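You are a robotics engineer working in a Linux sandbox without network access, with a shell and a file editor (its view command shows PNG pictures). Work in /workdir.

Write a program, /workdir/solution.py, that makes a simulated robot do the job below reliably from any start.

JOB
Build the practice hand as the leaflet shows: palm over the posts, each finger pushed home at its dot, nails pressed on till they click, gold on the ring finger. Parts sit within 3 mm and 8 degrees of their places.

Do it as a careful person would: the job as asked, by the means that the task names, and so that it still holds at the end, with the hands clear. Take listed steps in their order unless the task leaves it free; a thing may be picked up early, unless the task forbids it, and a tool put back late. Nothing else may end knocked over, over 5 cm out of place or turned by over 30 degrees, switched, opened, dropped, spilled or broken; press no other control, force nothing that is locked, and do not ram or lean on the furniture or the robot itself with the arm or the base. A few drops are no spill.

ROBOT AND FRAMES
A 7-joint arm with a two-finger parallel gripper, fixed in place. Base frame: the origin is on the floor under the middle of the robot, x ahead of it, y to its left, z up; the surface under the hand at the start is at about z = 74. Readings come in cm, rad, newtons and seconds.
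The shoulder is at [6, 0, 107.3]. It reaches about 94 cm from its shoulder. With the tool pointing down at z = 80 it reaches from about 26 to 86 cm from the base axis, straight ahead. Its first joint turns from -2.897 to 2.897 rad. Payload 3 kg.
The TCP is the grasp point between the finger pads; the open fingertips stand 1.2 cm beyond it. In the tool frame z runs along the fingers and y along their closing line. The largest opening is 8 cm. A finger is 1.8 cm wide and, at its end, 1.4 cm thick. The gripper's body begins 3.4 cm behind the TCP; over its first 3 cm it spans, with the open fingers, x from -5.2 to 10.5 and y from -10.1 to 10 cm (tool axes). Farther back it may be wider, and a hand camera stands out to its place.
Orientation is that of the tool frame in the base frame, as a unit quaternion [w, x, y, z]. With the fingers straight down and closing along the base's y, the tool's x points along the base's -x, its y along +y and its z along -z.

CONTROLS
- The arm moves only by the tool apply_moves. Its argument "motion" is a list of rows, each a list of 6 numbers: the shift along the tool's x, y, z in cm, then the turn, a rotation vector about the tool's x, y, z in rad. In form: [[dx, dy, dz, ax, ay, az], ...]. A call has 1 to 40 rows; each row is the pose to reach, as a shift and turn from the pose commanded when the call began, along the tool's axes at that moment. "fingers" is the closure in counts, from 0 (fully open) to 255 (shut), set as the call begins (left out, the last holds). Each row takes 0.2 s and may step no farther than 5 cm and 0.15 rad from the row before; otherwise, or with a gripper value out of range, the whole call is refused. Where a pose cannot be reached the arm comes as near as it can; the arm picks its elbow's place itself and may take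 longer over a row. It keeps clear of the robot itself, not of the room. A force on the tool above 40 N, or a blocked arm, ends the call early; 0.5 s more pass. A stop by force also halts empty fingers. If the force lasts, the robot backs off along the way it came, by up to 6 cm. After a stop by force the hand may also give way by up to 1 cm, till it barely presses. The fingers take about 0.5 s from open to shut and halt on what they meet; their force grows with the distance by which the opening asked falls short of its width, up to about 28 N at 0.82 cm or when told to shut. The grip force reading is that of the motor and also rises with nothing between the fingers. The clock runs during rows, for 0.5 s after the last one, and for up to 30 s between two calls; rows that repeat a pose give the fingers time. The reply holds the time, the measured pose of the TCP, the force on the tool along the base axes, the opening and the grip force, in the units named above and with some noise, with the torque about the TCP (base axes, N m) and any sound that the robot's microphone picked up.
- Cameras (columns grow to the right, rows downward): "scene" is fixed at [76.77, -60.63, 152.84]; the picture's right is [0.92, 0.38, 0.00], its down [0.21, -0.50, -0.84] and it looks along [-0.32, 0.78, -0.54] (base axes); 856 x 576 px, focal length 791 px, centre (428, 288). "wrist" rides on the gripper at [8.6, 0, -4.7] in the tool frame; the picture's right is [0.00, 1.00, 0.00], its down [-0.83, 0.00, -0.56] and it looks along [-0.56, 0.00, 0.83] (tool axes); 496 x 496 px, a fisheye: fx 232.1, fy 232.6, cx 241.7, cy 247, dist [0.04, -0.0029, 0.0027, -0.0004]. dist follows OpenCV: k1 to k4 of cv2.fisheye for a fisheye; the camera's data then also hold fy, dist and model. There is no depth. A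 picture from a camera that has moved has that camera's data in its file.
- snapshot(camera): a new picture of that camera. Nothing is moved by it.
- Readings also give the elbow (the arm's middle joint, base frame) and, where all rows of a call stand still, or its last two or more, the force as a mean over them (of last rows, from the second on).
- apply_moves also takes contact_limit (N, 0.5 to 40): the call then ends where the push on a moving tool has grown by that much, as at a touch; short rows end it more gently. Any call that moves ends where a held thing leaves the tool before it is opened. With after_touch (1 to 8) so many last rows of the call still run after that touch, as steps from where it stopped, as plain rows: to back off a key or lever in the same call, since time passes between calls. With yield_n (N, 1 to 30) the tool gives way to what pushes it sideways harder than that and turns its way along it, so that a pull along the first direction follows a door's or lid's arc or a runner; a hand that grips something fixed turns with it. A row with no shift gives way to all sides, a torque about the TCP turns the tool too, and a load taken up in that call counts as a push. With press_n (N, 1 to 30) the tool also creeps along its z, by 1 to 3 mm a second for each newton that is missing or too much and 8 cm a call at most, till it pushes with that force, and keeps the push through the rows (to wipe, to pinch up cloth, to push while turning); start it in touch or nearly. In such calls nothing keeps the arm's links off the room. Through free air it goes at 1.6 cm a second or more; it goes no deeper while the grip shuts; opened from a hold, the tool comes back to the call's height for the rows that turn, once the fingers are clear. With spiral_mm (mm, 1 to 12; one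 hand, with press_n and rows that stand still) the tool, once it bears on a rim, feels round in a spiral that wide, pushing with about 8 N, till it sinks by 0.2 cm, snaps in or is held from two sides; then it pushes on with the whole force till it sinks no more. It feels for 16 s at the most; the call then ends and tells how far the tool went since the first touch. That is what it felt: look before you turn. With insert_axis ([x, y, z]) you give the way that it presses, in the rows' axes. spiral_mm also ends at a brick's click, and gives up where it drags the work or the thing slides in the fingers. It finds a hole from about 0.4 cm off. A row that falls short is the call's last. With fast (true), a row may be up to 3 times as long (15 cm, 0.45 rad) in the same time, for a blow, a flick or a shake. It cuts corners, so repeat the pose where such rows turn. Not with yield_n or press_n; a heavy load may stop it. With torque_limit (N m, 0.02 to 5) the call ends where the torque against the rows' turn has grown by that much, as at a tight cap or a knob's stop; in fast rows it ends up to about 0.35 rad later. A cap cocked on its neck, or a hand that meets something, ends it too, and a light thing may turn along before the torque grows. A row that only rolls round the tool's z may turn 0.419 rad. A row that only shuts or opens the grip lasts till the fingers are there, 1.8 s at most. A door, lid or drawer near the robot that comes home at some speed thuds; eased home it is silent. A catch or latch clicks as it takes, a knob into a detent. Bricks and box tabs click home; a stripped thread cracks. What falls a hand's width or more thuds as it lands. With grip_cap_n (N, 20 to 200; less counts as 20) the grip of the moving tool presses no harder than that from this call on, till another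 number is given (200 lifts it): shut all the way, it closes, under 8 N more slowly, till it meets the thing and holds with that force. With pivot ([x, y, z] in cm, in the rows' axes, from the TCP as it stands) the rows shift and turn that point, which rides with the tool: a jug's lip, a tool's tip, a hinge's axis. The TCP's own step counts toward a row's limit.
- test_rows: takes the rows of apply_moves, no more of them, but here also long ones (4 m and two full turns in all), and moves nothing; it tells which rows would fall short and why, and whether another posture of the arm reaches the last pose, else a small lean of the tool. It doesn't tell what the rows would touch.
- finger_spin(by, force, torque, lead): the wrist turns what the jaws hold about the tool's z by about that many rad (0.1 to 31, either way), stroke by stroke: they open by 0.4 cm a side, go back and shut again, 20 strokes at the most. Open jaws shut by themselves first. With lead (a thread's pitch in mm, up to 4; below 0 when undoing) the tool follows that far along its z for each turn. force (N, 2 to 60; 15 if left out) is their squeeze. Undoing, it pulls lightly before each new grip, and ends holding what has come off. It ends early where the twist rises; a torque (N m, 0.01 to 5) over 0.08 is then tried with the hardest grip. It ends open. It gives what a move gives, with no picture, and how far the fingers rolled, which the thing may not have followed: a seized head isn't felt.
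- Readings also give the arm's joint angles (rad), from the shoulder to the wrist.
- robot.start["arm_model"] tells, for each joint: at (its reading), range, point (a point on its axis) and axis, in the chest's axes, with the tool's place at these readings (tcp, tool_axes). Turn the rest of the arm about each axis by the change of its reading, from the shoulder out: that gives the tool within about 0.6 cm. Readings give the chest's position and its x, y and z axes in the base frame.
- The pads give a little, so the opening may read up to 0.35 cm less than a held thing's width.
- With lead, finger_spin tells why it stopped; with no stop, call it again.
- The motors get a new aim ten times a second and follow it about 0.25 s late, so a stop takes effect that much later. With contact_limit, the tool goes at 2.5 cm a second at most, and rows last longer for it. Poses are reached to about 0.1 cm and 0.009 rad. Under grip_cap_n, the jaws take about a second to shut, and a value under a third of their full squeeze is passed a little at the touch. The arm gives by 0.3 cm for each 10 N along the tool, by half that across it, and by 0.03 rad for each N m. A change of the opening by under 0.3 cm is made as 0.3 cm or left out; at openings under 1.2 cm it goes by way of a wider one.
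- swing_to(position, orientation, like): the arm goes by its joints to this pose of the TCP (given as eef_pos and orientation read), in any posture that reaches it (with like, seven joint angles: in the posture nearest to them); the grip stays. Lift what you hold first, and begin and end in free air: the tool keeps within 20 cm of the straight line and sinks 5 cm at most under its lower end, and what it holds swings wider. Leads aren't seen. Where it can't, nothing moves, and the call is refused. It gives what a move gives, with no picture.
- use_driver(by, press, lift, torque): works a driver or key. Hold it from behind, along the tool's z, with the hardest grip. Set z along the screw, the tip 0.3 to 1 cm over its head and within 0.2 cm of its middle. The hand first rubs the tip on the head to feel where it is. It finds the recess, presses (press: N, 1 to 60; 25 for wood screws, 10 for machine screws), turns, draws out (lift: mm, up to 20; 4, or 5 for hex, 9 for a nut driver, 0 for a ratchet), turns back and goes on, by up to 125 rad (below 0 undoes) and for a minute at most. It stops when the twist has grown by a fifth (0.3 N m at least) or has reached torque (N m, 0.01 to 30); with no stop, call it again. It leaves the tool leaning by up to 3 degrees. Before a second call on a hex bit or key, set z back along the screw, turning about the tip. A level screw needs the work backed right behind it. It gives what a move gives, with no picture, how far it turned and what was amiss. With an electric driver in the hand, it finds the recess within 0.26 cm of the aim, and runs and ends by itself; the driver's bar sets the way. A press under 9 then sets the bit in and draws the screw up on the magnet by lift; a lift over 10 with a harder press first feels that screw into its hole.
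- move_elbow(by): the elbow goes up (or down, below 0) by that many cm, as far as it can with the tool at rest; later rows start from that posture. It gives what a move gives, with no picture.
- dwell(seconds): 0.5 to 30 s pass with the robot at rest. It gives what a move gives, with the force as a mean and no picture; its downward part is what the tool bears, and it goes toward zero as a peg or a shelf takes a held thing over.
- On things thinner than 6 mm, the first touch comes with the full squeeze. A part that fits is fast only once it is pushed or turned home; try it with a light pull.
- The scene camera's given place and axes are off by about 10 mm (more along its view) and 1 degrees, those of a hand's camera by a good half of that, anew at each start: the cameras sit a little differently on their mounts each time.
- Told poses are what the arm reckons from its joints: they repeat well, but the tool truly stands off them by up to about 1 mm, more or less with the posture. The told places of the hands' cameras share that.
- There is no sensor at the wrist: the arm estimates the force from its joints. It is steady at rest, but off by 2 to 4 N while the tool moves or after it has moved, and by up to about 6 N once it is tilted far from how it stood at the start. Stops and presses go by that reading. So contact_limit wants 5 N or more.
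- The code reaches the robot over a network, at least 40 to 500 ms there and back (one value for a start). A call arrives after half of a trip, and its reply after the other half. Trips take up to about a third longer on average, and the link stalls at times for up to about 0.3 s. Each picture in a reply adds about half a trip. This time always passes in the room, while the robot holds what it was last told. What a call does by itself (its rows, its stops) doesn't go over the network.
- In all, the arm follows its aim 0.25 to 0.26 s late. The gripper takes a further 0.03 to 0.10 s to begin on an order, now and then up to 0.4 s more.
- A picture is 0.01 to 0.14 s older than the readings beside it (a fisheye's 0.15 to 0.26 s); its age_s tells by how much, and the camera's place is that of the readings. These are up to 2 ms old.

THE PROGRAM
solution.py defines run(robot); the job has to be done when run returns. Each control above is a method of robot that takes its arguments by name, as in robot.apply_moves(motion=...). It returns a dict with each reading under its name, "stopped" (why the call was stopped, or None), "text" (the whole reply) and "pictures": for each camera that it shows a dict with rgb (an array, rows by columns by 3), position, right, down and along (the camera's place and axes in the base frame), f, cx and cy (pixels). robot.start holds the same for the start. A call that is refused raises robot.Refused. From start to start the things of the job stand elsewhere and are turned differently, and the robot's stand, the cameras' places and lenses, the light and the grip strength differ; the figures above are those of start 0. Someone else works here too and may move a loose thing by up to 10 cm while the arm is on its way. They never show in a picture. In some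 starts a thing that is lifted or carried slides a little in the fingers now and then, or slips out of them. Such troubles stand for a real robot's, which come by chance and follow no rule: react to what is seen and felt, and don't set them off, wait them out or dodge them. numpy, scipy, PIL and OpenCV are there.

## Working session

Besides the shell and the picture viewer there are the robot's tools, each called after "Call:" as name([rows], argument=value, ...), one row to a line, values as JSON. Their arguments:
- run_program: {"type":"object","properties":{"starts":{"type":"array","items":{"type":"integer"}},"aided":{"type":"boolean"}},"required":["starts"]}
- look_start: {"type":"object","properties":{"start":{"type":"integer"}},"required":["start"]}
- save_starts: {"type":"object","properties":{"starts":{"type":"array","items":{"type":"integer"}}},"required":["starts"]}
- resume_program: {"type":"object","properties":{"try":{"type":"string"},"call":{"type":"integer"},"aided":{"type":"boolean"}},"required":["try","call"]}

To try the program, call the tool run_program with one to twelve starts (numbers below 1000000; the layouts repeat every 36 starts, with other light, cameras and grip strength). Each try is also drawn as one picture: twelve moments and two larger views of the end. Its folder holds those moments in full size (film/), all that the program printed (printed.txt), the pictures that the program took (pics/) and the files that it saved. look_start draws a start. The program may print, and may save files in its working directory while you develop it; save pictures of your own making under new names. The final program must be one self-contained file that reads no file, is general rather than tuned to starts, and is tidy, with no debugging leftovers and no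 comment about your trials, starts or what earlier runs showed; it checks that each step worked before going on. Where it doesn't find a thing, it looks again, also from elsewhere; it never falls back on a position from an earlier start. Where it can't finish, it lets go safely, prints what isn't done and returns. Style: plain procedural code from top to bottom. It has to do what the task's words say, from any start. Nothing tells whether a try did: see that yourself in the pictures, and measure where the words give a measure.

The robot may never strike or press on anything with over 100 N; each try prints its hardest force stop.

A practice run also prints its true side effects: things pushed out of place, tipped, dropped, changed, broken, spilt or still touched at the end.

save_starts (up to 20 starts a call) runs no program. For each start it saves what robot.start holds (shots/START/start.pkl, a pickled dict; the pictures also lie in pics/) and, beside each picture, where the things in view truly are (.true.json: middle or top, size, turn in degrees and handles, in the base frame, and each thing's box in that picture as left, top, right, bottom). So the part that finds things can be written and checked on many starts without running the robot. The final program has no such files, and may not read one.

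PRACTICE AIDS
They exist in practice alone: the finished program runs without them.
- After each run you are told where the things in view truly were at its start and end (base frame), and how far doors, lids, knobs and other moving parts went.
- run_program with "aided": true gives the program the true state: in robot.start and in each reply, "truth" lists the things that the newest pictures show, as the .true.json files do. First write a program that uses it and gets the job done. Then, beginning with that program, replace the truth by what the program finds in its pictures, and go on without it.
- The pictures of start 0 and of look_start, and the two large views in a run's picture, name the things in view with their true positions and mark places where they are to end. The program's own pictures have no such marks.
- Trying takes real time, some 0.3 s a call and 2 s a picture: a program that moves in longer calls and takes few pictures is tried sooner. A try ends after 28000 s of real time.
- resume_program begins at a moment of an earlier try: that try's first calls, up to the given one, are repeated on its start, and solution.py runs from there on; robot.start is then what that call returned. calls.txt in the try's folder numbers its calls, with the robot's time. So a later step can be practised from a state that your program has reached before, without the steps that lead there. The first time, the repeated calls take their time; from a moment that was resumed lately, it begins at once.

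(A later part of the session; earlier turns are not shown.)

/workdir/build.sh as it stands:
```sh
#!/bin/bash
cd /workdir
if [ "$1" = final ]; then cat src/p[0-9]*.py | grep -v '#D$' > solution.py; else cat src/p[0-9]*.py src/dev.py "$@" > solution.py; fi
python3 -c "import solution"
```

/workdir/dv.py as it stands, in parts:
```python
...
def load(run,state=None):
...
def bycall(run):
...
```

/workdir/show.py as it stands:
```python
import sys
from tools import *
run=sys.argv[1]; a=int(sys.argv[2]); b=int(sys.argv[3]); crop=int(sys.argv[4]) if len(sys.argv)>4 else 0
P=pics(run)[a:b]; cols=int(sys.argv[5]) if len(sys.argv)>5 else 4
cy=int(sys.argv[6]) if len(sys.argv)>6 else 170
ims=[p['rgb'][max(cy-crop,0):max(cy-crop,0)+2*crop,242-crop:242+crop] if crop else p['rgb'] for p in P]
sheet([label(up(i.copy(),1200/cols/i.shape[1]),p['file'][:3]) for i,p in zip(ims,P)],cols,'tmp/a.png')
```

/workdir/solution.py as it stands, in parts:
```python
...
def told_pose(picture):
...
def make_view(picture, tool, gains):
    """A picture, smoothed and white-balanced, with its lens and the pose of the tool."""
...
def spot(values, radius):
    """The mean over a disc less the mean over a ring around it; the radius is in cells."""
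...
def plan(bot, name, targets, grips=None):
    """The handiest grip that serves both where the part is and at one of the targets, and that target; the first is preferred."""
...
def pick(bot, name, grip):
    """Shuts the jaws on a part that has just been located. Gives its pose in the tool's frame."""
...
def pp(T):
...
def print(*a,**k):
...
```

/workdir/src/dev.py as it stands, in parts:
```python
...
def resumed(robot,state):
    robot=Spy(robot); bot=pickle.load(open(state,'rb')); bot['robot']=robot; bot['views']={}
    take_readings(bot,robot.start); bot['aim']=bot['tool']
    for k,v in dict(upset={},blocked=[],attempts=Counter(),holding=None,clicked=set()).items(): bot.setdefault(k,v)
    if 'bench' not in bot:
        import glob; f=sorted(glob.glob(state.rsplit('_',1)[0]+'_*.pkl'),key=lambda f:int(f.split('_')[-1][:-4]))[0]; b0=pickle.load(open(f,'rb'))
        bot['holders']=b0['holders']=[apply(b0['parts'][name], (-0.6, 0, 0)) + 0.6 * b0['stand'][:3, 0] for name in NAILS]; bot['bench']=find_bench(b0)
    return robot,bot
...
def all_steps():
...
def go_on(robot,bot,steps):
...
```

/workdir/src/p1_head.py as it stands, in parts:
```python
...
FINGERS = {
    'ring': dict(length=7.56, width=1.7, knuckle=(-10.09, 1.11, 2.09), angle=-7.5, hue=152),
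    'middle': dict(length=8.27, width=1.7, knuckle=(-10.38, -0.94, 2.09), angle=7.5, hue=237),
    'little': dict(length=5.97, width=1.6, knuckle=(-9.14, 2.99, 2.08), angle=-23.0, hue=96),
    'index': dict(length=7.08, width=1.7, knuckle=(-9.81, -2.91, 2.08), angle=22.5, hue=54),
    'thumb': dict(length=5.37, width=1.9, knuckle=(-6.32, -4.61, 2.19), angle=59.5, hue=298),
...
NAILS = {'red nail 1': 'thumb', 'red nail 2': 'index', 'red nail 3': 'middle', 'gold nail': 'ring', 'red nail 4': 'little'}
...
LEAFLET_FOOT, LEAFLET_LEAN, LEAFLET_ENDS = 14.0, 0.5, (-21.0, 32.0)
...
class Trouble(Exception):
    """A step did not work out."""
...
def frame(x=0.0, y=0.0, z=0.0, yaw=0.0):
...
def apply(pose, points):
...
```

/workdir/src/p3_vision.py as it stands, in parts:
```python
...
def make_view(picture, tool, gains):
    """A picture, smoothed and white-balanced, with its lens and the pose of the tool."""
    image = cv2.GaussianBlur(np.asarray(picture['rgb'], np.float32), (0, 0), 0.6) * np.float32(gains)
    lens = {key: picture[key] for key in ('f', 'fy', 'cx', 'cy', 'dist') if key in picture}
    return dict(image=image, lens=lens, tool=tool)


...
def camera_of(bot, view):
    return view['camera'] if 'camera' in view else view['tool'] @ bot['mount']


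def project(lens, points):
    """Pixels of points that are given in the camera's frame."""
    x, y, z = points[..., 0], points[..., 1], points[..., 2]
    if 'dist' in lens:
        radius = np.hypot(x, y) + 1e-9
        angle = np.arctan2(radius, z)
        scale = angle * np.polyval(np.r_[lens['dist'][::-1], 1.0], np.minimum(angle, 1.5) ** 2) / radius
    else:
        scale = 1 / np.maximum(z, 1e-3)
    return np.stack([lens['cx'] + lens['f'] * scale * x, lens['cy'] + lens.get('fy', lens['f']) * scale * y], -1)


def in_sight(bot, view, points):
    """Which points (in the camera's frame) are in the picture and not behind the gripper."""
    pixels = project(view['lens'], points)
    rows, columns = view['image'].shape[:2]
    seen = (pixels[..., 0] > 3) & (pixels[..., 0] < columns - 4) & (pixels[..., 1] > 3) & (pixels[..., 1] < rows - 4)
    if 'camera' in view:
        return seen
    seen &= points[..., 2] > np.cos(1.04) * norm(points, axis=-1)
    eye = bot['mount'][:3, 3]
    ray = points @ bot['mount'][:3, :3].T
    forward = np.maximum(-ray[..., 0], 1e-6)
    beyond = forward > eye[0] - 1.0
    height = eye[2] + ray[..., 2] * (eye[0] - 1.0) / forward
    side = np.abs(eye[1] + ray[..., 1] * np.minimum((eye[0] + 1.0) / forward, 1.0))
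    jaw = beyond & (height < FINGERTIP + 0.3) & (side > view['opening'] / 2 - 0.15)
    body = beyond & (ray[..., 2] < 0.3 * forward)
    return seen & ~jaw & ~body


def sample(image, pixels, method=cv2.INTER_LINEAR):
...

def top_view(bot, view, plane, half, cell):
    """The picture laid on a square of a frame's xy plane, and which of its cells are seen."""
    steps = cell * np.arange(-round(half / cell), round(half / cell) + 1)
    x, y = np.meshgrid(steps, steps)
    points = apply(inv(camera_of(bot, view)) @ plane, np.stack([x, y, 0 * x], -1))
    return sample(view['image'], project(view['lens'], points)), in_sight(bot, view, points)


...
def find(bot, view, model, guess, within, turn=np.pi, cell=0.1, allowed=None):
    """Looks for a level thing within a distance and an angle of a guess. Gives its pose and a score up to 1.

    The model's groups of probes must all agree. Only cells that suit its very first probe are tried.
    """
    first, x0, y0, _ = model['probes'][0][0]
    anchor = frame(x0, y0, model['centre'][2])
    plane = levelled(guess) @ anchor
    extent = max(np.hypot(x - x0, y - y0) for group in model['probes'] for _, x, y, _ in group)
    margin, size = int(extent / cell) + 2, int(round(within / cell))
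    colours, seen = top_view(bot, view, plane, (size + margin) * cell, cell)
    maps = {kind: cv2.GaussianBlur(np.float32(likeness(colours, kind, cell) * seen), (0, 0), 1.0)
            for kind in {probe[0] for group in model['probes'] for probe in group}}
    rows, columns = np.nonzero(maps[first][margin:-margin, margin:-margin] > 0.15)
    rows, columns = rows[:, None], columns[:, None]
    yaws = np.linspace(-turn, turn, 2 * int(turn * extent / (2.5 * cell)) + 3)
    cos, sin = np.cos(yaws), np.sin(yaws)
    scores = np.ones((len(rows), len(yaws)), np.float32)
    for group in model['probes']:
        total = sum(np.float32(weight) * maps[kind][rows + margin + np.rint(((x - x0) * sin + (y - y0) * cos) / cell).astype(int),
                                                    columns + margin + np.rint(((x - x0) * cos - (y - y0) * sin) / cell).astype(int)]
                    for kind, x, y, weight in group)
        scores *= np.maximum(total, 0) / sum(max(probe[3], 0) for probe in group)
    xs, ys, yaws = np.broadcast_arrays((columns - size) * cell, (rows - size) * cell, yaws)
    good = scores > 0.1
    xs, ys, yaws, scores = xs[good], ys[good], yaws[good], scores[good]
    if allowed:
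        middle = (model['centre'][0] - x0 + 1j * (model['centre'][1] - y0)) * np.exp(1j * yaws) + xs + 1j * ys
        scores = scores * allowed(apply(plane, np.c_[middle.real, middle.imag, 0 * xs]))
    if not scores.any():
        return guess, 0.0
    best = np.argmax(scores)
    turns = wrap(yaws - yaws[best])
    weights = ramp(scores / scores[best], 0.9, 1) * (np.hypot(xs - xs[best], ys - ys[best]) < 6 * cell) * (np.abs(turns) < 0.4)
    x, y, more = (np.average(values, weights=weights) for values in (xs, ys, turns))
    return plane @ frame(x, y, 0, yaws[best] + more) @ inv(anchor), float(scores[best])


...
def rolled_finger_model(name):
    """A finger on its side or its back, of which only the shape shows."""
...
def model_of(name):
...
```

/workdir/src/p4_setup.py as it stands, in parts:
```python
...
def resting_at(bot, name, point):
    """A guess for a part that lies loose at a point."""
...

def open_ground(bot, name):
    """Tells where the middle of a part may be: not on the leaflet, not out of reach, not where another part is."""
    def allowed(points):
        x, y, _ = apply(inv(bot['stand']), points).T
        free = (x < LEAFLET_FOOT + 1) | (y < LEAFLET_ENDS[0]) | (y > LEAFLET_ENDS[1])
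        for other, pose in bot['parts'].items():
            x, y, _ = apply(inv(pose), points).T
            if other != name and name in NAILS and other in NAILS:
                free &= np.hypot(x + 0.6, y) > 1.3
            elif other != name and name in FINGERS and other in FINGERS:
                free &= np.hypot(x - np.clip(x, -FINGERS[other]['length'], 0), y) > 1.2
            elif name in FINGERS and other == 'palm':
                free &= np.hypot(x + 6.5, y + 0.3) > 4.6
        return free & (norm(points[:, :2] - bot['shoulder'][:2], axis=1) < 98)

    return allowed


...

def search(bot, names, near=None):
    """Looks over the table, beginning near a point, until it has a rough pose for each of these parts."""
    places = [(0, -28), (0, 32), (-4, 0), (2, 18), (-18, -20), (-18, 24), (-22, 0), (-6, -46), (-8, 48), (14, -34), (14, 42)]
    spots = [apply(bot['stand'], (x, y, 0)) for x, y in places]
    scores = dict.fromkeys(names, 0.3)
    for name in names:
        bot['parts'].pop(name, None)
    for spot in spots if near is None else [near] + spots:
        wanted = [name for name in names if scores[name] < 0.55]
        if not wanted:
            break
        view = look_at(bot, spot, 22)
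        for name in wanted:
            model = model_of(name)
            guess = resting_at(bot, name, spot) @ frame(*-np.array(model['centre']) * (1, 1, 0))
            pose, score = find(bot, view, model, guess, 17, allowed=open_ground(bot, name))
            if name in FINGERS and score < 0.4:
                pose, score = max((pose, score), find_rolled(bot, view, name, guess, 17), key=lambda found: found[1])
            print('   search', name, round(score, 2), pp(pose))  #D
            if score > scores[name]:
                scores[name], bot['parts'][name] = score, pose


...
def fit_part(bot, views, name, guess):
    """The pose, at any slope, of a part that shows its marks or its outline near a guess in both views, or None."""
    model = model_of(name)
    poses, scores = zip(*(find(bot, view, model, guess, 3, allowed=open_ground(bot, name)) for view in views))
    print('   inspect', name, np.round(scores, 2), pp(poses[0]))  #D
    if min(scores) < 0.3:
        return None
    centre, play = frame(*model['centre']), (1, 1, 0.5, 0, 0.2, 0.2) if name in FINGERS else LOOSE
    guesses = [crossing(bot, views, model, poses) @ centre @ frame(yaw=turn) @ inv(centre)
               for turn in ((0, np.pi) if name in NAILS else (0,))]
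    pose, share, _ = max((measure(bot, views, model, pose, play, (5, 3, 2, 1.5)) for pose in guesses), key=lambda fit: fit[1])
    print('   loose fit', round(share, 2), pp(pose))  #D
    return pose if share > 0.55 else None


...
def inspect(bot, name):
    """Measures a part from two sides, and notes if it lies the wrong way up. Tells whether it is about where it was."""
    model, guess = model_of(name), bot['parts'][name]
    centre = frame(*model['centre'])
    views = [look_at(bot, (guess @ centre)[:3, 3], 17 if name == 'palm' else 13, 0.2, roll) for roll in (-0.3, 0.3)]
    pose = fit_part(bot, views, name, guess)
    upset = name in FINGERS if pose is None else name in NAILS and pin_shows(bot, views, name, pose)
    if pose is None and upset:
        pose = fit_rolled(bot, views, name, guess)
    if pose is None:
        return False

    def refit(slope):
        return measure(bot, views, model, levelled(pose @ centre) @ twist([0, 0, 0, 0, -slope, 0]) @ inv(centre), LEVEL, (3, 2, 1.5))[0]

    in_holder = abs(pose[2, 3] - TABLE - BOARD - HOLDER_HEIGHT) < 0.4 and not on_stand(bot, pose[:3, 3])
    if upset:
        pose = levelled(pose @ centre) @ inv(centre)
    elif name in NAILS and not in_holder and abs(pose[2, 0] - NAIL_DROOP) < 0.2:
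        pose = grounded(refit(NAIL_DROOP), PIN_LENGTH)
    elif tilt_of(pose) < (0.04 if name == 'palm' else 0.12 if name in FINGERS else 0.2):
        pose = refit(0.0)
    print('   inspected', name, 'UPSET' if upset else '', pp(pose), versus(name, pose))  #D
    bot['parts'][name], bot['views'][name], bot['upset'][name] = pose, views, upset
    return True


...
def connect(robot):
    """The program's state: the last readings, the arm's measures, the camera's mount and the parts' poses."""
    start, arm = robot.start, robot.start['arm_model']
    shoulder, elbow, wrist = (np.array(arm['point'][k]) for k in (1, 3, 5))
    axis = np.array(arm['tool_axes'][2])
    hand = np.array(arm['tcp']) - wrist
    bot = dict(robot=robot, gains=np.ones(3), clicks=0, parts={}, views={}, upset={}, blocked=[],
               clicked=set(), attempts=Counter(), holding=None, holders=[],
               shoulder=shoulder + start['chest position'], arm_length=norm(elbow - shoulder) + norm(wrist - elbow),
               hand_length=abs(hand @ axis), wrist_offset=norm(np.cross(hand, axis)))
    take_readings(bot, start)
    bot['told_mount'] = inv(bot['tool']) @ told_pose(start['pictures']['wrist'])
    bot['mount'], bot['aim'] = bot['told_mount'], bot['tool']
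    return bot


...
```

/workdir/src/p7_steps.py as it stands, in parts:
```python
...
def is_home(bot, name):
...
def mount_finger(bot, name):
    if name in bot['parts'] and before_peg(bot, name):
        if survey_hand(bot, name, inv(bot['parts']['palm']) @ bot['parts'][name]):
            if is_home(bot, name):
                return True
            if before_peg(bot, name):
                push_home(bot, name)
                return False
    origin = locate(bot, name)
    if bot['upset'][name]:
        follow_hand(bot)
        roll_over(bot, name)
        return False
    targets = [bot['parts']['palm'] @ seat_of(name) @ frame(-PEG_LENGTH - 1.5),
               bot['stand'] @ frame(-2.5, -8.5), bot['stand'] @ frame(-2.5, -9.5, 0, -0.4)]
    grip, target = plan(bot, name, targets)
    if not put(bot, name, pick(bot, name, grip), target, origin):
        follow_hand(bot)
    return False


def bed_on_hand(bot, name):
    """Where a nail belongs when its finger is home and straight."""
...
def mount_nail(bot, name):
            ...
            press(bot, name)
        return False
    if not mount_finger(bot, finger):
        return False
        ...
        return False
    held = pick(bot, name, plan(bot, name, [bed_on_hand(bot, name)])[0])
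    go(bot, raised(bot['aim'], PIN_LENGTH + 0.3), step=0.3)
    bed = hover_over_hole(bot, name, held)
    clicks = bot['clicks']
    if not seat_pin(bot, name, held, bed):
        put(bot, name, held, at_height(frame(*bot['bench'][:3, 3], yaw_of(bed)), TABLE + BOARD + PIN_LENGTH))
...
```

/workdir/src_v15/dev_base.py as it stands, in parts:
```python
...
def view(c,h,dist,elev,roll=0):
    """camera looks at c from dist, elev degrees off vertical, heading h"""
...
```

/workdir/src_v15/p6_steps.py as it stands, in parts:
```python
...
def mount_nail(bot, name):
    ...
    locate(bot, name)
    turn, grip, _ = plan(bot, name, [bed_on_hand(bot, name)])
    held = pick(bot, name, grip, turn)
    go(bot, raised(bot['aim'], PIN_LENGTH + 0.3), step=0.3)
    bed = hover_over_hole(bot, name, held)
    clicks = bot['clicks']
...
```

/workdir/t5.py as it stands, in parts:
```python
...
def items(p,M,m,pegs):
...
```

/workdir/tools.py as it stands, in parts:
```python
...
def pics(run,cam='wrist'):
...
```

View /workdir/runs/027_start37/film.png

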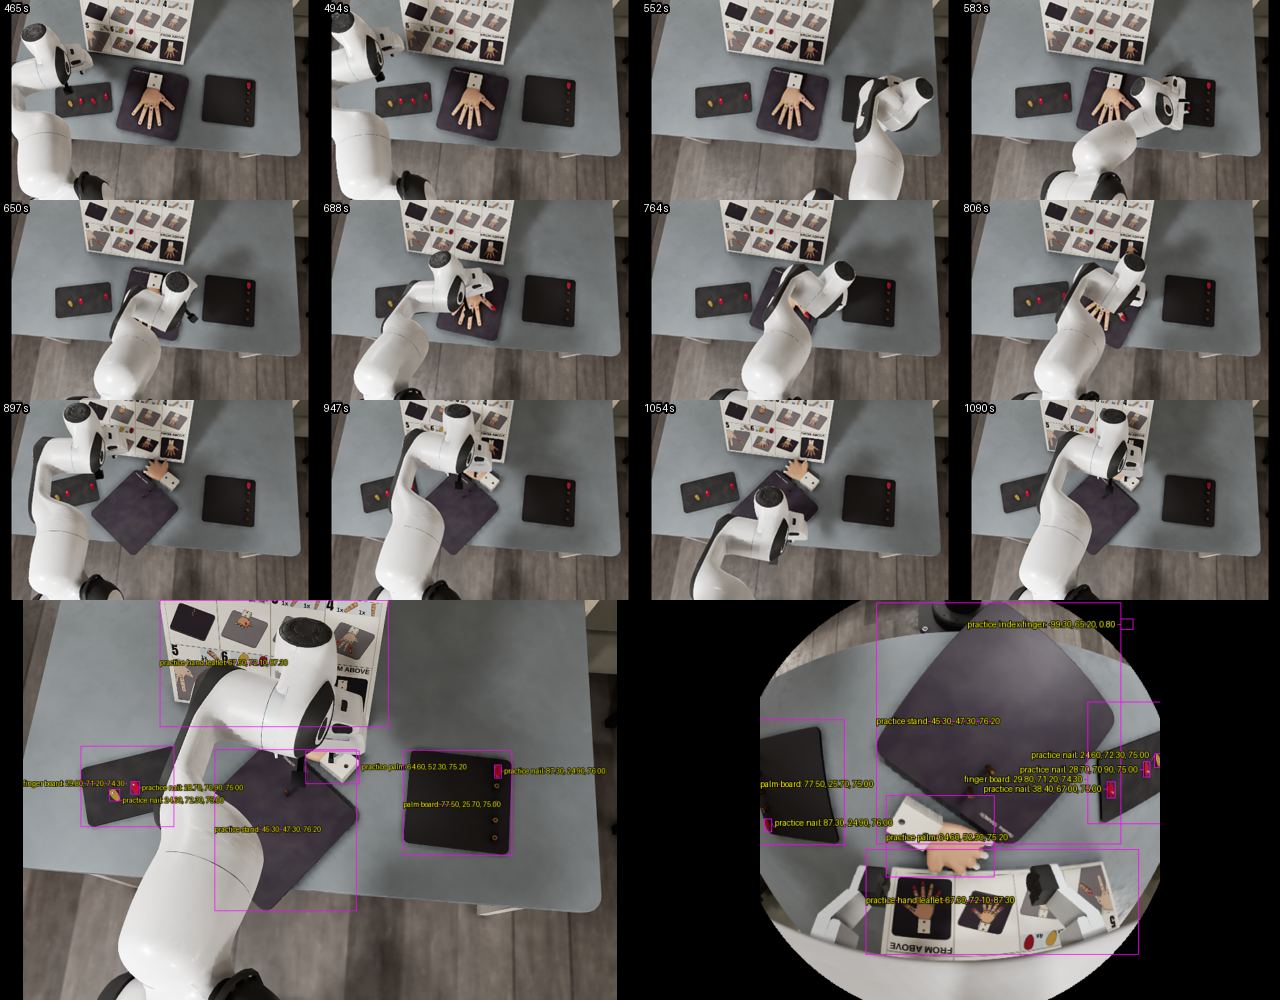

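```bash
cd /workdir && python3 - <<'EOF'
import re
def sub(f,a,b):
    s=open(f).read(); assert s.count(a)==1,(f,a,s.count(a)); open(f,'w').write(s.replace(a,b))
f='src/p3_vision.py'
sub(f,'''def top_view(bot, view, plane, half, cell):
    """The picture laid on a square of a frame's xy plane, and which of its cells are seen."""
    steps = cell * np.arange(-round(half / cell), round(half / cell) + 1)
    x, y = np.meshgrid(steps, steps)
    points = apply(inv(camera_of(bot, view)) @ plane, np.stack([x, y, 0 * x], -1))
    return sample(view['image'], project(view['lens'], points)), in_sight(bot, view, points)
''','''def top_view(bot, view, plane, half, cell, allowed=None):
    """The picture laid on a square of a frame's xy plane, and which of its cells are seen and allowed."""
    steps = cell * np.arange(-round(half / cell), round(half / cell) + 1)
    x, y = np.meshgrid(steps, steps)
    cells = apply(plane, np.stack([x, y, 0 * x], -1))
    points = apply(inv(camera_of(bot, view)), cells)
    seen = in_sight(bot, view, points)
    if allowed:
        seen[seen] = allowed(cells[seen])
    return sample(view['image'], project(view['lens'], points)), seen
''')
sub(f,"(size + margin) * cell, cell)","(size + margin) * cell, cell, allowed)")
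sub(f,'''    good = scores > 0.1
    xs, ys, yaws, scores = xs[good], ys[good], yaws[good], scores[good]
    if allowed:
        middle = (model['centre'][0] - x0 + 1j * (model['centre'][1] - y0)) * np.exp(1j * yaws) + xs + 1j * ys
        scores = scores * allowed(apply(plane, np.c_[middle.real, middle.imag, 0 * xs]))
    if not scores.any():
        return guess, 0.0
''','''    good = scores > 0.1
    if not good.any():
        return guess, 0.0
    xs, ys, yaws, scores = xs[good], ys[good], yaws[good], scores[good]
''')
sub(f,'''    return view['camera'] if 'camera' in view else view['tool'] @ bot['mount']
''','''    return view['tool'] @ bot['mount']
''')
sub(f,'''    if 'camera' in view:
        return seen
''','')
sub(f,'''    if 'dist' in lens:
        radius = np.hypot(x, y) + 1e-9
        angle = np.arctan2(radius, z)
        scale = angle * np.polyval(np.r_[lens['dist'][::-1], 1.0], np.minimum(angle, 1.5) ** 2) / radius
    else:
        scale = 1 / np.maximum(z, 1e-3)
    return np.stack([lens['cx'] + lens['f'] * scale * x, lens['cy'] + lens.get('fy', lens['f']) * scale * y], -1)
''','''    radius = np.hypot(x, y) + 1e-9
    angle = np.arctan2(radius, z)
    scale = angle * np.polyval(np.r_[lens['dist'][::-1], 1.0], np.minimum(angle, 1.5) ** 2) / radius
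    return np.stack([lens['cx'] + lens['f'] * scale * x, lens['cy'] + lens['fy'] * scale * y], -1)
''')
sub(f,"for key in ('f', 'fy', 'cx', 'cy', 'dist') if key in picture}","for key in ('f', 'fy', 'cx', 'cy', 'dist')}")
f='src/p4_setup.py'
s=open(f).read()
a=s.index('def open_ground'); b=s.index('def search')
s=s[:a]+'''def unclaimed(bot, view, parts):
    """Tells which points in a view show neither the leaflet, nor ground that is out of reach, nor one of these parts."""
    eye = camera_of(bot, view)[:3, 3]

    def allowed(points):
        x, y, _ = apply(inv(bot['stand']), points).T
        free = (x < LEAFLET_FOOT + 1) | (y < LEAFLET_ENDS[0]) | (y > LEAFLET_ENDS[1])
        rays = (points - eye) / (points - eye)[:, 2:]
        for name, pose in parts.items():
            x, y, _ = apply(inv(pose), eye + rays * (apply(pose, model_of(name)['centre'])[2] - eye[2])).T
            if name in NAILS:
                free &= np.hypot((x + 0.6) / 1.8, y / 1.15) > 1
            elif name in FINGERS:
                free &= np.hypot(x - np.clip(x, 0.5 - FINGERS[name]['length'], -0.5), y) > 1.1
            else:
                free &= np.hypot(x + 6.5, y + 0.3) > 4.8
        return free & (norm(points[:, :2] - bot['shoulder'][:2], axis=1) < 100)

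    return allowed


def look_alikes(bot, name):
    """The known parts that could be mistaken for this one; the palm has dots like a finger's."""
    kin = NAILS if name in NAILS else ['palm']
    return {other: pose for other, pose in bot['parts'].items() if other != name and other in kin}


def find_part(bot, view, name, guess, within):
    return find(bot, view, model_of(name), guess, within, allowed=unclaimed(bot, view, look_alikes(bot, name)))


def find_rolled(bot, view, name, guess, within):
    """Looks for a finger that lies on its side or back, leaving out the palm and the other fingers."""
    parts = {other: pose for other, pose in bot['parts'].items() if other != name and other not in NAILS}
    for other in FINGERS:
        pose, score = find_part(bot, view, other, guess, within + 9)
        if other != name and score > 0.5 and not is_placed(bot, other):
            parts[other] = pose
    return find(bot, view, rolled_finger_model(name), guess, within, cell=0.15, allowed=unclaimed(bot, view, parts))


'''+s[b:]
open(f,'w').write(s)
sub(f,'''            model = model_of(name)
            guess = resting_at(bot, name, spot) @ frame(*-np.array(model['centre']) * (1, 1, 0))
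            pose, score = find(bot, view, model, guess, 17, allowed=open_ground(bot, name))
''','''            guess = resting_at(bot, name, spot) @ frame(*-np.array(model_of(name)['centre']) * (1, 1, 0))
            pose, score = find_part(bot, view, name, guess, 17)
''')
sub(f,"zip(*(find(bot, view, model, guess, 3, allowed=open_ground(bot, name)) for view in views))","zip(*(find_part(bot, view, name, guess, 3) for view in views))")
sub(f,'''    if pose is None:
        return False

    def refit''','''    if pose is None or not unclaimed(bot, views[0], look_alikes(bot, name))((pose @ centre)[None, :3, 3])[0]:
        return False

    def refit''')
sub(f,"and not is_placed(bot, other):","and other not in bot['mounted']:")
sub(f,"clicked=set(), attempts","mounted=set(), clicked=set(), attempts")
f='src/p7_steps.py'
sub(f,'''            if is_home(bot, name):
                return True
''','''            if is_home(bot, name):
                bot['mounted'].add(name)
                return True
''')
sub(f,'''[bed_on_hand(bot, name)])[0])
''','''[bed_on_hand(bot, name)])[0])
    if bot['reply']['width'] > 1.38:
        bot['blocked'].append(bot['tool'])
        raise Trouble('the jaws hold more than the %s' % name)
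''')
sub('src/dev.py',"holding=None,clicked=set())","holding=None,clicked=set(),mounted=set())")
EOF
grep -n "open_ground\|'camera'" src/p*.py; grep -h "gripped.*nail" runs/01[35]*/log.txt runs/013*/printed.txt | awk '{print $(NF>0?0:0)}' | sed 's/(.*//' | awk '{print $NF}' | sort | uniq -c
```

```text
      1 1.19
      5 1.21
      7 1.22
      4 1.24
      5 1.25
      2 1.26
      1 1.3
      1 1.33
      1 1.42
      1 1.62
```

```bash
cd /workdir && python3 - <<'EOF'
def sub(f,a,b):
    s=open(f).read(); assert s.count(a)==1,(f,a,s.count(a)); open(f,'w').write(s.replace(a,b))
f='src/p4_setup.py'
sub(f," and other not in bot['mounted']:",":")
sub(f,"mounted=set(), ","")
sub('src/p7_steps.py',"                bot['mounted'].add(name)\n","")
sub('src/dev.py',",mounted=set())",")")
EOF
grep -B3 "gripped.*nail.* 1\.[3-9]" runs/01[35]*/log.txt runs/013*/printed.txt | cut -c1-170
```

```text
runs/015_start65/log.txt-   hand 0.62 0.8 (62.23 56.03 75.24 | 52.4) err (0.09 -0.10 -0.06 | -0.6)
runs/015_start65/log.txt-   nail on red nail 1 0.85 0.67 (-0.02 0.19 0.07 | -3.0)
runs/015_start65/log.txt-   confirm red nail 1 0.57 (-0.06 -0.02 0.00 | -0.0)
runs/015_start65/log.txt:   gripped red nail 1 1.62 (-0.04 -0.01 0.03 | -0.1 lean -0.1 0.1)
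--
runs/015_start65/log.txt-   inspected gold nail 0.82 (85.50 26.81 75.86 | 40.7) err (0.04 -0.02 -0.14 | -0.3)
runs/015_start65/log.txt-   plan gold nail cost 5.0 turn -5 (-0.28 0.00 1.17 | 180.0 lean 0.0 24.0) 0
runs/015_start65/log.txt-   confirm gold nail 0.9 (-0.02 0.11 0.00 | 0.7)
runs/015_start65/log.txt:   gripped gold nail 1.3 (-0.00 -0.06 -0.03 | 0.1 lean -0.2 0.1)
--
runs/015_start65/log.txt-   inspected red nail 4 0.98 (88.05 29.18 76.04 | 44.2) err (-0.15 -0.05 0.04 | -0.8)
runs/015_start65/log.txt-   plan red nail 4 cost 8.0 turn -10 (-0.33 0.00 1.14 | 180.0 lean 0.0 39.0) 0
runs/015_start65/log.txt-   confirm red nail 4 1.0 (0.26 0.11 0.00 | 0.6)
runs/015_start65/log.txt:   gripped red nail 4 1.33 (-0.01 -0.00 -0.04 | 0.0 lean -0.1 0.2)
--
runs/015_start65/log.txt-   hand 0.65 1.0 (62.27 55.92 75.25 | 51.7) err (-0.14 -0.09 -0.05 | -0.3)
runs/015_start65/log.txt-   nail on gold nail 0.78 0.95 (-0.02 -0.22 0.16 | 2.4)
runs/015_start65/log.txt-   confirm gold nail 0.78 (-0.05 -0.03 0.00 | -0.2)
runs/015_start65/log.txt:   gripped gold nail 1.42 (-0.01 0.04 0.01 | -0.2 lean 0.0 -0.4)
```

```bash
cd /workdir && python3 - <<'EOF'
def sub(f,a,b):
    s=open(f).read(); assert s.count(a)==1,(f,a,s.count(a)); open(f,'w').write(s.replace(a,b))
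sub('src/p7_steps.py','''    held = pick(bot, name, plan(bot, name, [bed_on_hand(bot, name)])[0])
    if bot['reply']['width'] > 1.38:
''','''    grip, _ = plan(bot, name, [bed_on_hand(bot, name)])
    held = pick(bot, name, grip)
    if bot['reply']['width'] > 1.38 + abs(grip.turn):
''')
EOF
./build.sh && cat > t23.py <<'EOF'
from dv import *
import solution as S, time
bot=pickle.load(open('runs/027_start37/state_109.pkl','rb'))
P=pics('027_start37'); bc=bycall('027_start37')
print([ (p['file'][:3],p['position'].round(0).tolist()) for p in P][20:36])
for p in P[22:34]:
    v=dict(make_view(p,told_pose(p)@inv(bot['told_mount']),bot['gains']),opening=8)
    c=camera_of(bot,v); spot=c[:3,3]+c[:3,2]*(75.7-c[2,3])/c[2,2]
    t=time.time(); pose,sc=find_part(bot,v,'red nail 2',frame(*spot),17)
    print(p['file'],spot.round(0),round(sc,2),pp(pose),round(time.time()-t,2))
EOF
python3 t23.py; python3 t22.py
```

```text
[('377', [54.0, 37.0, 88.0]), ('379', [61.0, 37.0, 88.0]), ('403', [54.0, 37.0, 87.0]), ('405', [61.0, 37.0, 88.0]), ('408', [48.0, 40.0, 88.0]), ('410', [53.0, 37.0, 88.0]), ('412', [76.0, 21.0, 88.0]), ('414', [78.0, 13.0, 88.0]), ('416', [75.0, 17.0, 98.0]), ('418', [68.0, 22.0, 97.0]), ('420', [53.0, 40.0, 88.0]), ('422', [57.0, 34.0, 88.0]), ('424', [58.0, 30.0, 84.0]), ('434', [48.0, 40.0, 88.0]), ('436', [53.0, 37.0, 88.0]), ('438', [40.0, 31.0, 84.0])]
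403_wrist.png [57. 42. 76.] 0.0 (57.13 41.88 75.70 | -0.0) 0.07
405_wrist.png [57. 42. 76.] 0.0 (56.98 41.79 75.70 | -0.0) 0.06
408_wrist.png [53. 43. 76.] 0.0 (53.00 42.76 75.70 | -0.0) 0.06
410_wrist.png [53. 43. 76.] 0.71 (40.72 57.55 75.70 | -110.5) 0.07
412_wrist.png [89. 19. 76.] 0.21 (87.87 26.64 75.70 | 111.8) 0.07
414_wrist.png [89. 21. 76.] 0.21 (87.69 26.77 75.70 | 114.8) 0.07
416_wrist.png [93. 21. 76.] 0.22 (87.83 26.71 75.70 | 112.9) 0.08
418_wrist.png [75. 24. 76.] 0.25 (88.70 24.38 75.70 | -76.9) 0.08
420_wrist.png [60. 41. 76.] 0.0 (59.51 41.05 75.70 | -0.0) 0.07
422_wrist.png [60. 41. 76.] 0.12 (41.73 58.02 75.70 | 137.1) 0.07
424_wrist.png [58. 35. 76.] 0.0 (57.97 34.99 75.70 | -0.0) 0.06
434_wrist.png [53. 43. 76.] 0.79 (54.26 37.54 75.70 | 80.3) 0.08
19 middle 3 (-8.23, 13.67, -1.3) 0.92 (-8.42 12.75 -1.30 | -178.2) dot 0.0 0.6
19 middle 17 (-8.23, 13.67, -1.3) 0.98 (0.73 24.77 -1.30 | -161.1) dot 0.0 2.1
36 middle 3 (-8.22, 14.16, -1.3) 0.93 (-8.50 13.29 -1.30 | 21.3) dot 0.0 0.5
36 middle 17 (-8.22, 14.16, -1.3) 0.97 (0.57 25.17 -1.30 | -161.5) dot 0.0 2.3
70 middle 3 (-8.24, 15.45, -1.3) 0.94 (-8.48 14.66 -1.30 | -140.3) dot 0.24 0.7
70 middle 17 (-8.24, 15.45, -1.3) 0.96 (0.40 26.24 -1.30 | -165.9) dot 0.24 2.3
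102 middle 3 (-8.1, 14.3, -1.3) 0.94 (-8.35 13.42 -1.30 | -1.2) dot 0.0 0.5
102 middle 17 (-8.1, 14.3, -1.3) 0.94 (-8.35 13.42 -1.30 | -1.2) dot 0.0 2.2
120 thumb 3 (4.55, 13.45, -1.2) 0.99 (4.08 12.60 -1.20 | -178.5) dot 0.0 0.5
120 thumb 17 (4.55, 13.45, -1.2) 0.99 (4.08 12.60 -1.20 | -178.5) dot 0.0 2.0
135 thumb 3 (4.31, 13.64, -1.3) 0.99 (3.78 12.80 -1.30 | -166.5) dot 0.0 0.6
135 thumb 17 (4.31, 13.64, -1.3) 0.99 (3.78 12.80 -1.30 | -166.5) dot 0.0 2.3
150 thumb 3 (4.47, 12.87, -1.2) 0.97 (4.00 12.21 -1.20 | -176.1) dot 0.13 0.6
150 thumb 17 (4.47, 12.87, -1.2) 0.97 (4.00 12.21 -1.20 | -176.1) dot 0.13 2.5
165 thumb 3 (4.52, 14.23, -1.3) 0.94 (3.44 13.28 -1.30 | -156.5) dot 0.89 0.6
165 thumb 17 (4.52, 14.23, -1.3) 0.94 (3.44 13.28 -1.30 | -156.5) dot 0.89 2.0
```

```bash
cd /workdir && sed -n 352,358p runs/027_start37/calls.txt; cat > src/exp15.py <<'EOF'
def run(robot):
    robot,bot=resumed(robot,'/workdir/runs/027_start37/state_109.pkl')
    go_on(robot,bot,all_steps()[7:10])
EOF
./build.sh src/exp15.py
```

```text
352 679.8 s apply_moves
353 680.0 s snapshot
354 683.6 s apply_moves
355 683.7 s snapshot
356 687.9 s apply_moves
357 688.1 s snapshot
358 691.2 s apply_moves
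```

Call:
resume_program(try="027_start37", call=355, aided=true)

```text
start 37: the program ran to its end; ended at 1522 s after 413 calls; force stops 0; side effects: none; picture: runs/028_start37/film.png
truly, at the start (base frame, cm): practice stand middle [53.2, 45.1, 76.2], turned -53.0 degrees; practice palm middle [75.6, 27.8, 75.9], turned -48.0 degrees; practice ring finger middle [24.9, 69.7, 75.4], turned -31.0 degrees; practice thumb middle [28.7, 67.1, 75.4], turned -38.0 degrees; practice middle finger middle [32.2, 64.8, 75.4], turned -34.0 degrees; practice little finger middle [35.6, 62.5, 75.4], turned -29.0 degrees; practice index finger middle [41.7, 61.6, 75.4], turned -16.0 degrees; practice nail middle [76.6, 15.2, 76.0], turned -48.0 degrees; practice nail middle [79.3, 17.6, 76.0], turned -48.0 degrees; practice nail middle [81.9, 20.0, 76.0], turned -48.0 degrees; practice nail middle [84.6, 22.5, 76.0], turned -48.0 degrees; practice nail middle [87.3, 24.9, 76.0], turned -48.0 degrees; finger board middle [32.2, 64.8, 74.3], turned -34.0 degrees
truly, at the end (base frame, cm): practice stand middle [53.2, 45.1, 76.2], turned -53.0 degrees; practice palm middle [56.1, 47.1, 76.7], turned -52.0 degrees; practice ring finger middle [46.5, 43.4, 76.1], turned -60.0 degrees; practice thumb middle [57.3, 40.0, 76.1], turned 6.0 degrees; practice middle finger middle [47.9, 40.5, 76.1], turned -48.0 degrees; practice little finger middle [46.3, 46.9, 76.1], turned -78.0 degrees; practice index finger middle [50.9, 38.9, 76.1], turned -32.0 degrees; practice nail middle [45.1, 37.9, 76.6], turned -49.0 degrees; practice nail middle [57.6, 37.6, 76.6], turned 4.0 degrees; practice nail middle [49.1, 36.2, 76.6], turned -33.0 degrees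; practice nail middle [43.5, 41.6, 76.6], turned -59.0 degrees; practice nail middle [86.9, 25.2, 76.0], turned -50.0 degrees; practice hand leaflet middle [67.2, 71.8, 87.3], turned -49.0 degrees; finger board middle [32.1, 64.9, 74.3], turned -34.0 degrees; palm board middle [77.1, 26.2, 75.0], turned -49.0 degrees
calls 413 pics 93 sim None real 1244
```

```bash
cd /workdir && grep -v "feel\|pin shows\|   hand \|   finger \|loose fit\|   inspect " runs/028_start37/log.txt | cut -c1-170 | head -150
```

```text
===== the nail of the index finger 0 683.7
   search red nail 2 0.26 (87.85 26.70 75.70 | 112.8)
   search red nail 2 0.0 (70.52 22.66 75.70 | -0.0)
   search red nail 2 0.87 (31.36 65.35 75.70 | 58.7)
   inspected red nail 2 UPSET (31.33 65.22 74.99 | 59.8) err (-1.08 -0.01 0.09 | 179.8)
   plan red nail 2 cost 0.0 own 0.0 turn 0 slide 0.0 (-0.50 0.00 0.90 | -0.0) [True, False, False]
   gripped red nail 2 1.22 (-0.00 -0.03 0.01 | 0.3 lean -0.1 -0.1)
      #25 {'contact_limit': 5} [75.69, 22.41, 75.88] F [1.3, 1.2, 2.5] w 1.22 row 9: changed by as much as was asked;  
   set down red nail 2 (-0.03 -0.15 -0.07 | 0.1 lean -0.1 0.2)
   inspected red nail 2 UPSET (76.02 21.96 74.91 | -47.2) err (-1.14 0.05 0.01 | -179.2)
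      #38 {'contact_limit': 5} [75.71, 22.23, 76.04] F [0.2, 0.6, 2.4] w 2.78 row 9: changed by as much as was asked;  
      #39 {'contact_limit': 5} [75.73, 22.25, 76.04] F [0.3, 1.5, 2.8] w 2.78 row 5: changed by as much as was asked;  
   board at 74.64 [0.3, 1.5, 2.8]
   pinch 1.42 1.39 0.7
   pinch 1.38 1.42 0.8
   pinch 1.35 1.39 2.7
   inspected red nail 2  (74.26 23.70 75.10 | 134.8 lean 0.0 -14.0) err (-0.01 0.02 0.40 | -1.2 lean 0.0 -14.0)
   plan red nail 2 cost 0.0 own 0.0 turn 0 slide 0.0 (-0.20 0.00 1.03 | -0.0) [True]
   confirm red nail 2 0.81 (0.06 -0.09 0.00 | 0.9)
   gripped red nail 2 1.22 (-0.03 -0.00 -0.02 | 0.0 lean -0.1 -0.2)
   hole 1.0 (-0.00 -0.03 0.00 | -0.0)
   pin 0 0 (-0.03 -0.01 0.14 | 0.2 lean 0.1 0.1)
   nail on red nail 2 0.87 0.97 (-0.13 -0.04 0.19 | 0.9)
      #101 {} [49.41, 36.52, 78.07] F [-0.2, -1.7, 23.0] w 0.0 None snap
   nail on red nail 2 0.85 0.92 (-0.05 -0.07 0.13 | 1.0)
===== the nail of the middle finger 107 898.6
   search red nail 3 0.22 (87.81 26.64 75.70 | 111.6)
   search red nail 3 0.0 (70.52 22.66 75.70 | -0.0)
   search red nail 3 0.88 (39.96 60.40 75.70 | 59.7)
   inspected red nail 3 UPSET (40.29 60.04 74.91 | 61.8) err (-1.22 0.00 0.01 | 179.8)
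   plan red nail 3 cost 0.0 own 0.0 turn 0 slide 0.0 (-0.50 0.00 0.90 | -0.0) [True, False, False]
   gripped red nail 3 1.22 (0.03 0.02 -0.01 | -0.1 lean -0.4 0.0)
      #132 {'contact_limit': 5} [75.88, 22.54, 75.82] F [2.7, 2.1, 1.5] w 1.22 row 11: changed by as much as was asked; 
   set down red nail 3 (0.03 0.09 -0.14 | 0.4 lean 0.1 0.4)
   inspected red nail 3 UPSET (76.22 22.11 74.94 | -47.2) err (-1.10 0.03 0.04 | -179.2)
      #145 {'contact_limit': 5} [75.97, 22.38, 76.04] F [0.5, -0.3, 2.8] w 2.75 row 9: changed by as much as was asked;  
      #146 {'contact_limit': 5} [75.97, 22.39, 76.04] F [0.8, -0.8, 1.8] w 2.78 row 5: changed by as much as was asked;  
   board at 74.64 [0.8, -0.8, 1.8]
   pinch 1.42 1.39 1.3
   pinch 1.38 1.42 0.4
   pinch 1.35 1.39 2.6
   inspected red nail 3  (74.52 23.96 75.10 | 129.4 lean -0.2 -14.0) err (-0.00 -0.01 0.40 | -0.6 lean -0.2 -14.0)
   plan red nail 3 cost 0.0 own 0.0 turn 0 slide 0.0 (-0.20 0.00 1.03 | -0.0) [True]
   confirm red nail 3 0.81 (0.04 -0.06 -0.00 | 0.8)
   gripped red nail 3 1.22 (-0.01 0.01 -0.05 | -0.0 lean -0.1 0.1)
   hole 1.0 (-0.02 -0.02 0.00 | 0.0)
   pin 0 0 (-0.01 -0.01 0.07 | 0.1 lean 0.0 0.1)
   nail on red nail 3 0.88 0.97 (-0.09 -0.05 0.21 | 3.6)
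   confirm red nail 3 0.86 (0.01 0.03 0.00 | 1.3)
   gripped red nail 3 1.19 (0.01 0.02 0.00 | -0.3 lean -0.0 0.1)
   nail on red nail 3 0.85 0.97 (0.03 0.00 0.24 | -0.5)
      #220 {} [45.39, 38.21, 78.16] F [1.2, -0.2, 25.1] w 0.0 None snap
   nail on red nail 3 0.85 0.98 (-0.00 -0.00 0.14 | -0.4)
===== the nail of the ring finger 226 1130.4
   search gold nail 0.0 (85.48 22.61 75.70 | -0.0)
   search gold nail 0.0 (70.52 22.66 75.70 | -0.0)
   search gold nail 0.0 (34.59 70.70 75.70 | -0.0)
   search gold nail 0.13 (48.27 47.91 75.70 | -162.9)
   search gold nail 0.16 (50.65 47.57 75.70 | 17.1)
   search gold nail 0.0 (51.31 18.28 75.70 | -0.0)
   search gold nail 0.64 (27.03 66.66 75.70 | 80.5)
   inspected gold nail UPSET (27.16 67.19 74.94 | 80.2) err (-1.10 -0.04 0.04 | -178.8)
   plan gold nail cost 0.0 own 0.0 turn 0 slide 0.0 (-0.50 0.00 0.90 | -0.0) [True, False, False]
   gripped gold nail 1.22 (0.03 0.01 -0.01 | 0.2 lean 0.0 0.3)
   set down gold nail (0.08 -0.03 -0.11 | 0.1)
   inspected gold nail UPSET (76.19 21.88 74.90 | -47.5) err (-1.17 -0.01 0.00 | -179.5)
      #272 {'contact_limit': 5} [75.95, 22.14, 76.02] F [1.1, 0.4, 1.7] w 2.75 row 11: changed by as much as was asked; 
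      #273 {'contact_limit': 5} [75.95, 22.15, 76.02] F [0.9, 1.2, 2.1] w 2.75 row 5: changed by as much as was asked;  
   board at 74.62 [0.9, 1.2, 2.1]
   pinch 1.42 1.45 0.1
   pinch 1.38 1.39 1.8
   pinch 1.35 1.33 8.4
   inspected gold nail  (74.43 24.16 75.10 | 127.9 lean 1.4 -14.0) err (-0.01 -0.05 0.60 | -6.1 lean 1.4 -14.0)
   plan gold nail cost 0.0 own 0.0 turn 0 slide 0.0 (-0.20 0.00 1.03 | -0.0) [True]
   confirm gold nail 0.55 (0.19 -0.08 -0.00 | 1.5)
   gripped gold nail 0.26 (-0.04 -0.14 -0.59 | 0.0 lean 0.4 -0.0)
Trying again: the jaws did not get the gold nail
   inspected gold nail UPSET (75.30 24.63 74.91 | 121.2) err (-1.12 -0.02 0.01 | 178.2)
   plan gold nail cost 1.0 own 1.0 turn 0 slide 0.0 (-0.50 0.00 0.90 | 90.0) [True, False, False]
   gripped gold nail 2.55 (-0.04 -0.01 -0.02 | 0.1 lean 0.0 -0.1)
   set down gold nail (0.01 0.02 -0.18 | -0.1 lean -0.3 -0.0)
   inspected gold nail UPSET (76.01 22.08 74.86 | -45.8) err (-1.06 0.27 -0.04 | -177.8)
      #330 {'contact_limit': 5} [75.72, 22.35, 76.07] F [1.3, 2.2, 3.3] w 2.73 row 9: changed by as much as was asked;  
      #331 {'contact_limit': 5} [75.76, 22.36, 76.06] F [1.4, 1.6, 4.2] w 2.73 row 5: changed by as much as was asked;  
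   board at 74.66 [1.4, 1.6, 4.2]
   pinch 1.42 1.45 0.1
   pinch 1.38 1.39 1.6
   pinch 1.35 1.3 8.4
   inspected gold nail  (73.54 23.97 75.10 | 148.8 lean -0.6 -14.0) err (0.02 0.08 0.50 | 1.8 lean -0.6 -14.0)
   plan gold nail cost 0.0 own 0.0 turn 0 slide 0.0 (-0.20 0.00 1.03 | -0.0) [True]
   confirm gold nail 0.8 (0.08 -0.13 0.00 | -2.4)
   gripped gold nail 1.19 (0.02 -0.00 0.01 | 0.3 lean 0.0 -0.1)
   hole 1.0 (-0.06 -0.02 0.00 | -0.0)
   pin 0 0 (0.10 -0.02 0.13 | -0.5)
   nail on gold nail 0.78 0.94 (-0.01 0.24 0.19 | -13.4)
   confirm gold nail 0.83 (-0.03 -0.01 0.00 | -2.0)
   gripped gold nail 1.22 (0.01 0.07 0.01 | 0.4 lean -0.2 -0.1)
   nail on gold nail 0.77 0.93 (0.02 0.01 0.24 | 0.9)
      #405 {} [43.93, 41.86, 78.15] F [-0.2, -0.1, 22.9] w 0.0 None snap
   nail on gold nail 0.74 0.98 (0.02 -0.00 0.11 | 1.3)
TRUE palm (0.15 -0.05 0.00 | 1.0)
TRUE ring (0.16 -0.19 0.00 | 0.5) nail (0.15 -0.26 0.10 | 1.5)
TRUE middle (0.14 -0.10 0.00 | -2.5) nail (0.15 -0.03 0.10 | -3.5)
TRUE little (0.09 -0.02 0.00 | -2.0) nail (-1.25 -4.31 0.10 | 17.0)
TRUE index (0.05 -0.22 0.00 | -1.5) nail (0.05 -0.07 0.10 | -2.5)
TRUE thumb (-0.01 -0.22 0.00 | -0.5) nail (-0.05 -0.27 0.10 | -2.5)
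calls 413 pics 93 sim None real 1244
```

```bash
cd /workdir && grep -n -A12 "pinch 1.35 1.33" runs/028_start37/log.txt | cut -c1-170; ls runs/028_start37/pics/*.png | sed 's/.*\///;s/_wrist.png//' | tr '\n' ' ' | tail -c 330; python3 show.py 028_start37 60 72 110 4 200
```

```text
171:   pinch 1.35 1.33 8.4
172-   hand 0.89 0.88 (59.04 50.92 75.32 | 36.8) err (-0.02 0.02 0.02 | -0.2)
173-   finger ring 0.93 1.0 (0.00 -0.03 0.08 | 0.9)
174-   inspect gold nail [0.62 0.65] (74.84 23.12 75.12 | -66.2)
175-   loose fit 0.94 (74.38 24.15 75.18 | 133.4 lean 20.6 -12.7)
176-   pin shows -0.0
177-   inspected gold nail  (74.43 24.16 75.10 | 127.9 lean 1.4 -14.0) err (-0.01 -0.05 0.60 | -6.1 lean 1.4 -14.0)
178-   plan gold nail cost 0.0 own 0.0 turn 0 slide 0.0 (-0.20 0.00 1.03 | -0.0) [True]
179-   confirm gold nail 0.55 (0.19 -0.08 -0.00 | 1.5)
180-   gripped gold nail 0.26 (-0.04 -0.14 -0.59 | 0.0 lean 0.4 -0.0)
181-Trying again: the jaws did not get the gold nail
182-   hand 0.83 0.89 (59.04 50.92 75.32 | 36.8) err (-0.02 0.02 0.02 | -0.2)
183-   finger ring 0.96 0.96 (0.01 -0.03 0.06 | 0.8)
9 441 443 463 465 467 469 471 477 493 495 516 519 521 523 525 527 529 531 533 535 537 549 551 553 555 574 576 578 580 582 588 604 606 608 616 618 640 642 644 646 648 650 652 654 656 658 661 663 665 667 669 680 682 684 686 705 707 709 711 713 721 723 725 727 740 742 744 746 765 767 769 771 773 779 795 797 799 807 809 830 832 835 
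```

View /workdir/tmp/a.png

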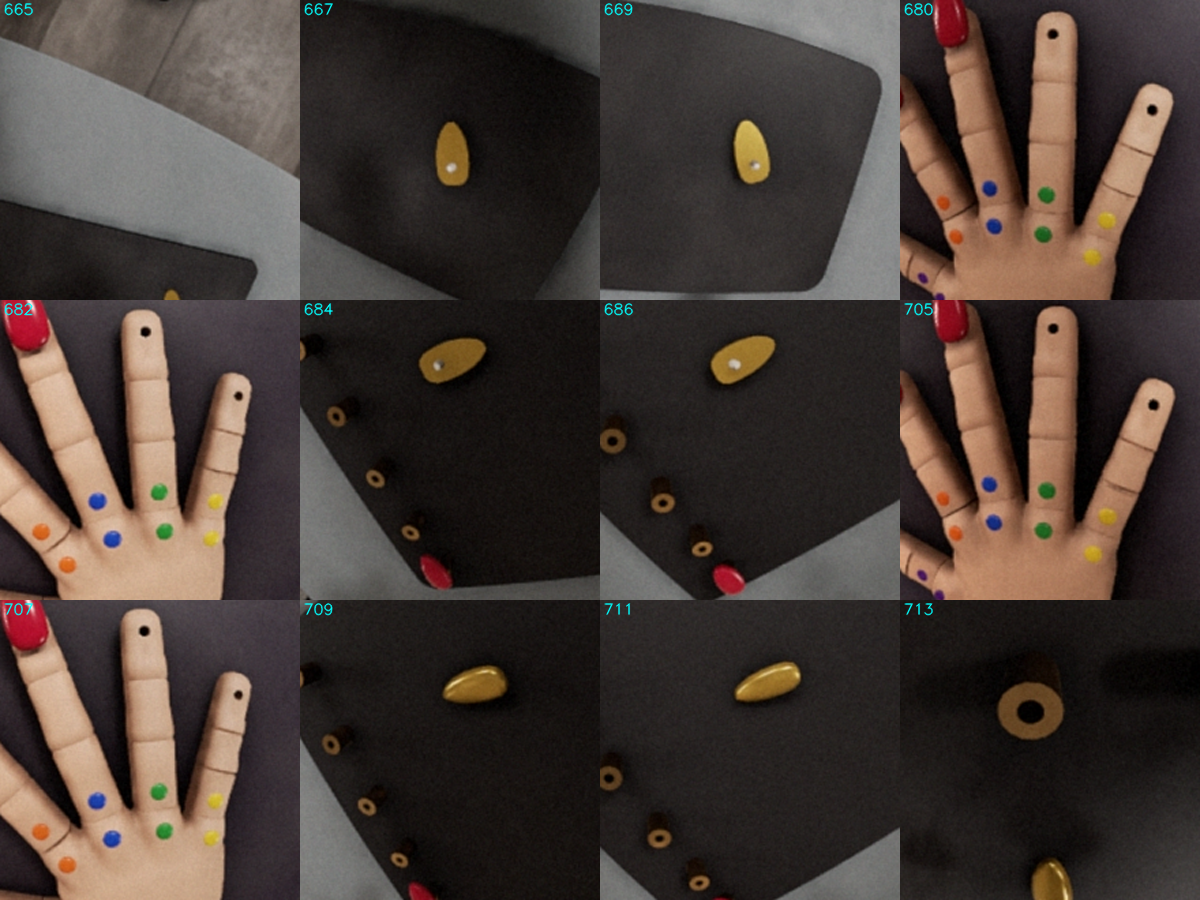

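```bash
cd /workdir && ./build.sh && cp -r src src_v28
```

```text
(no output)
```

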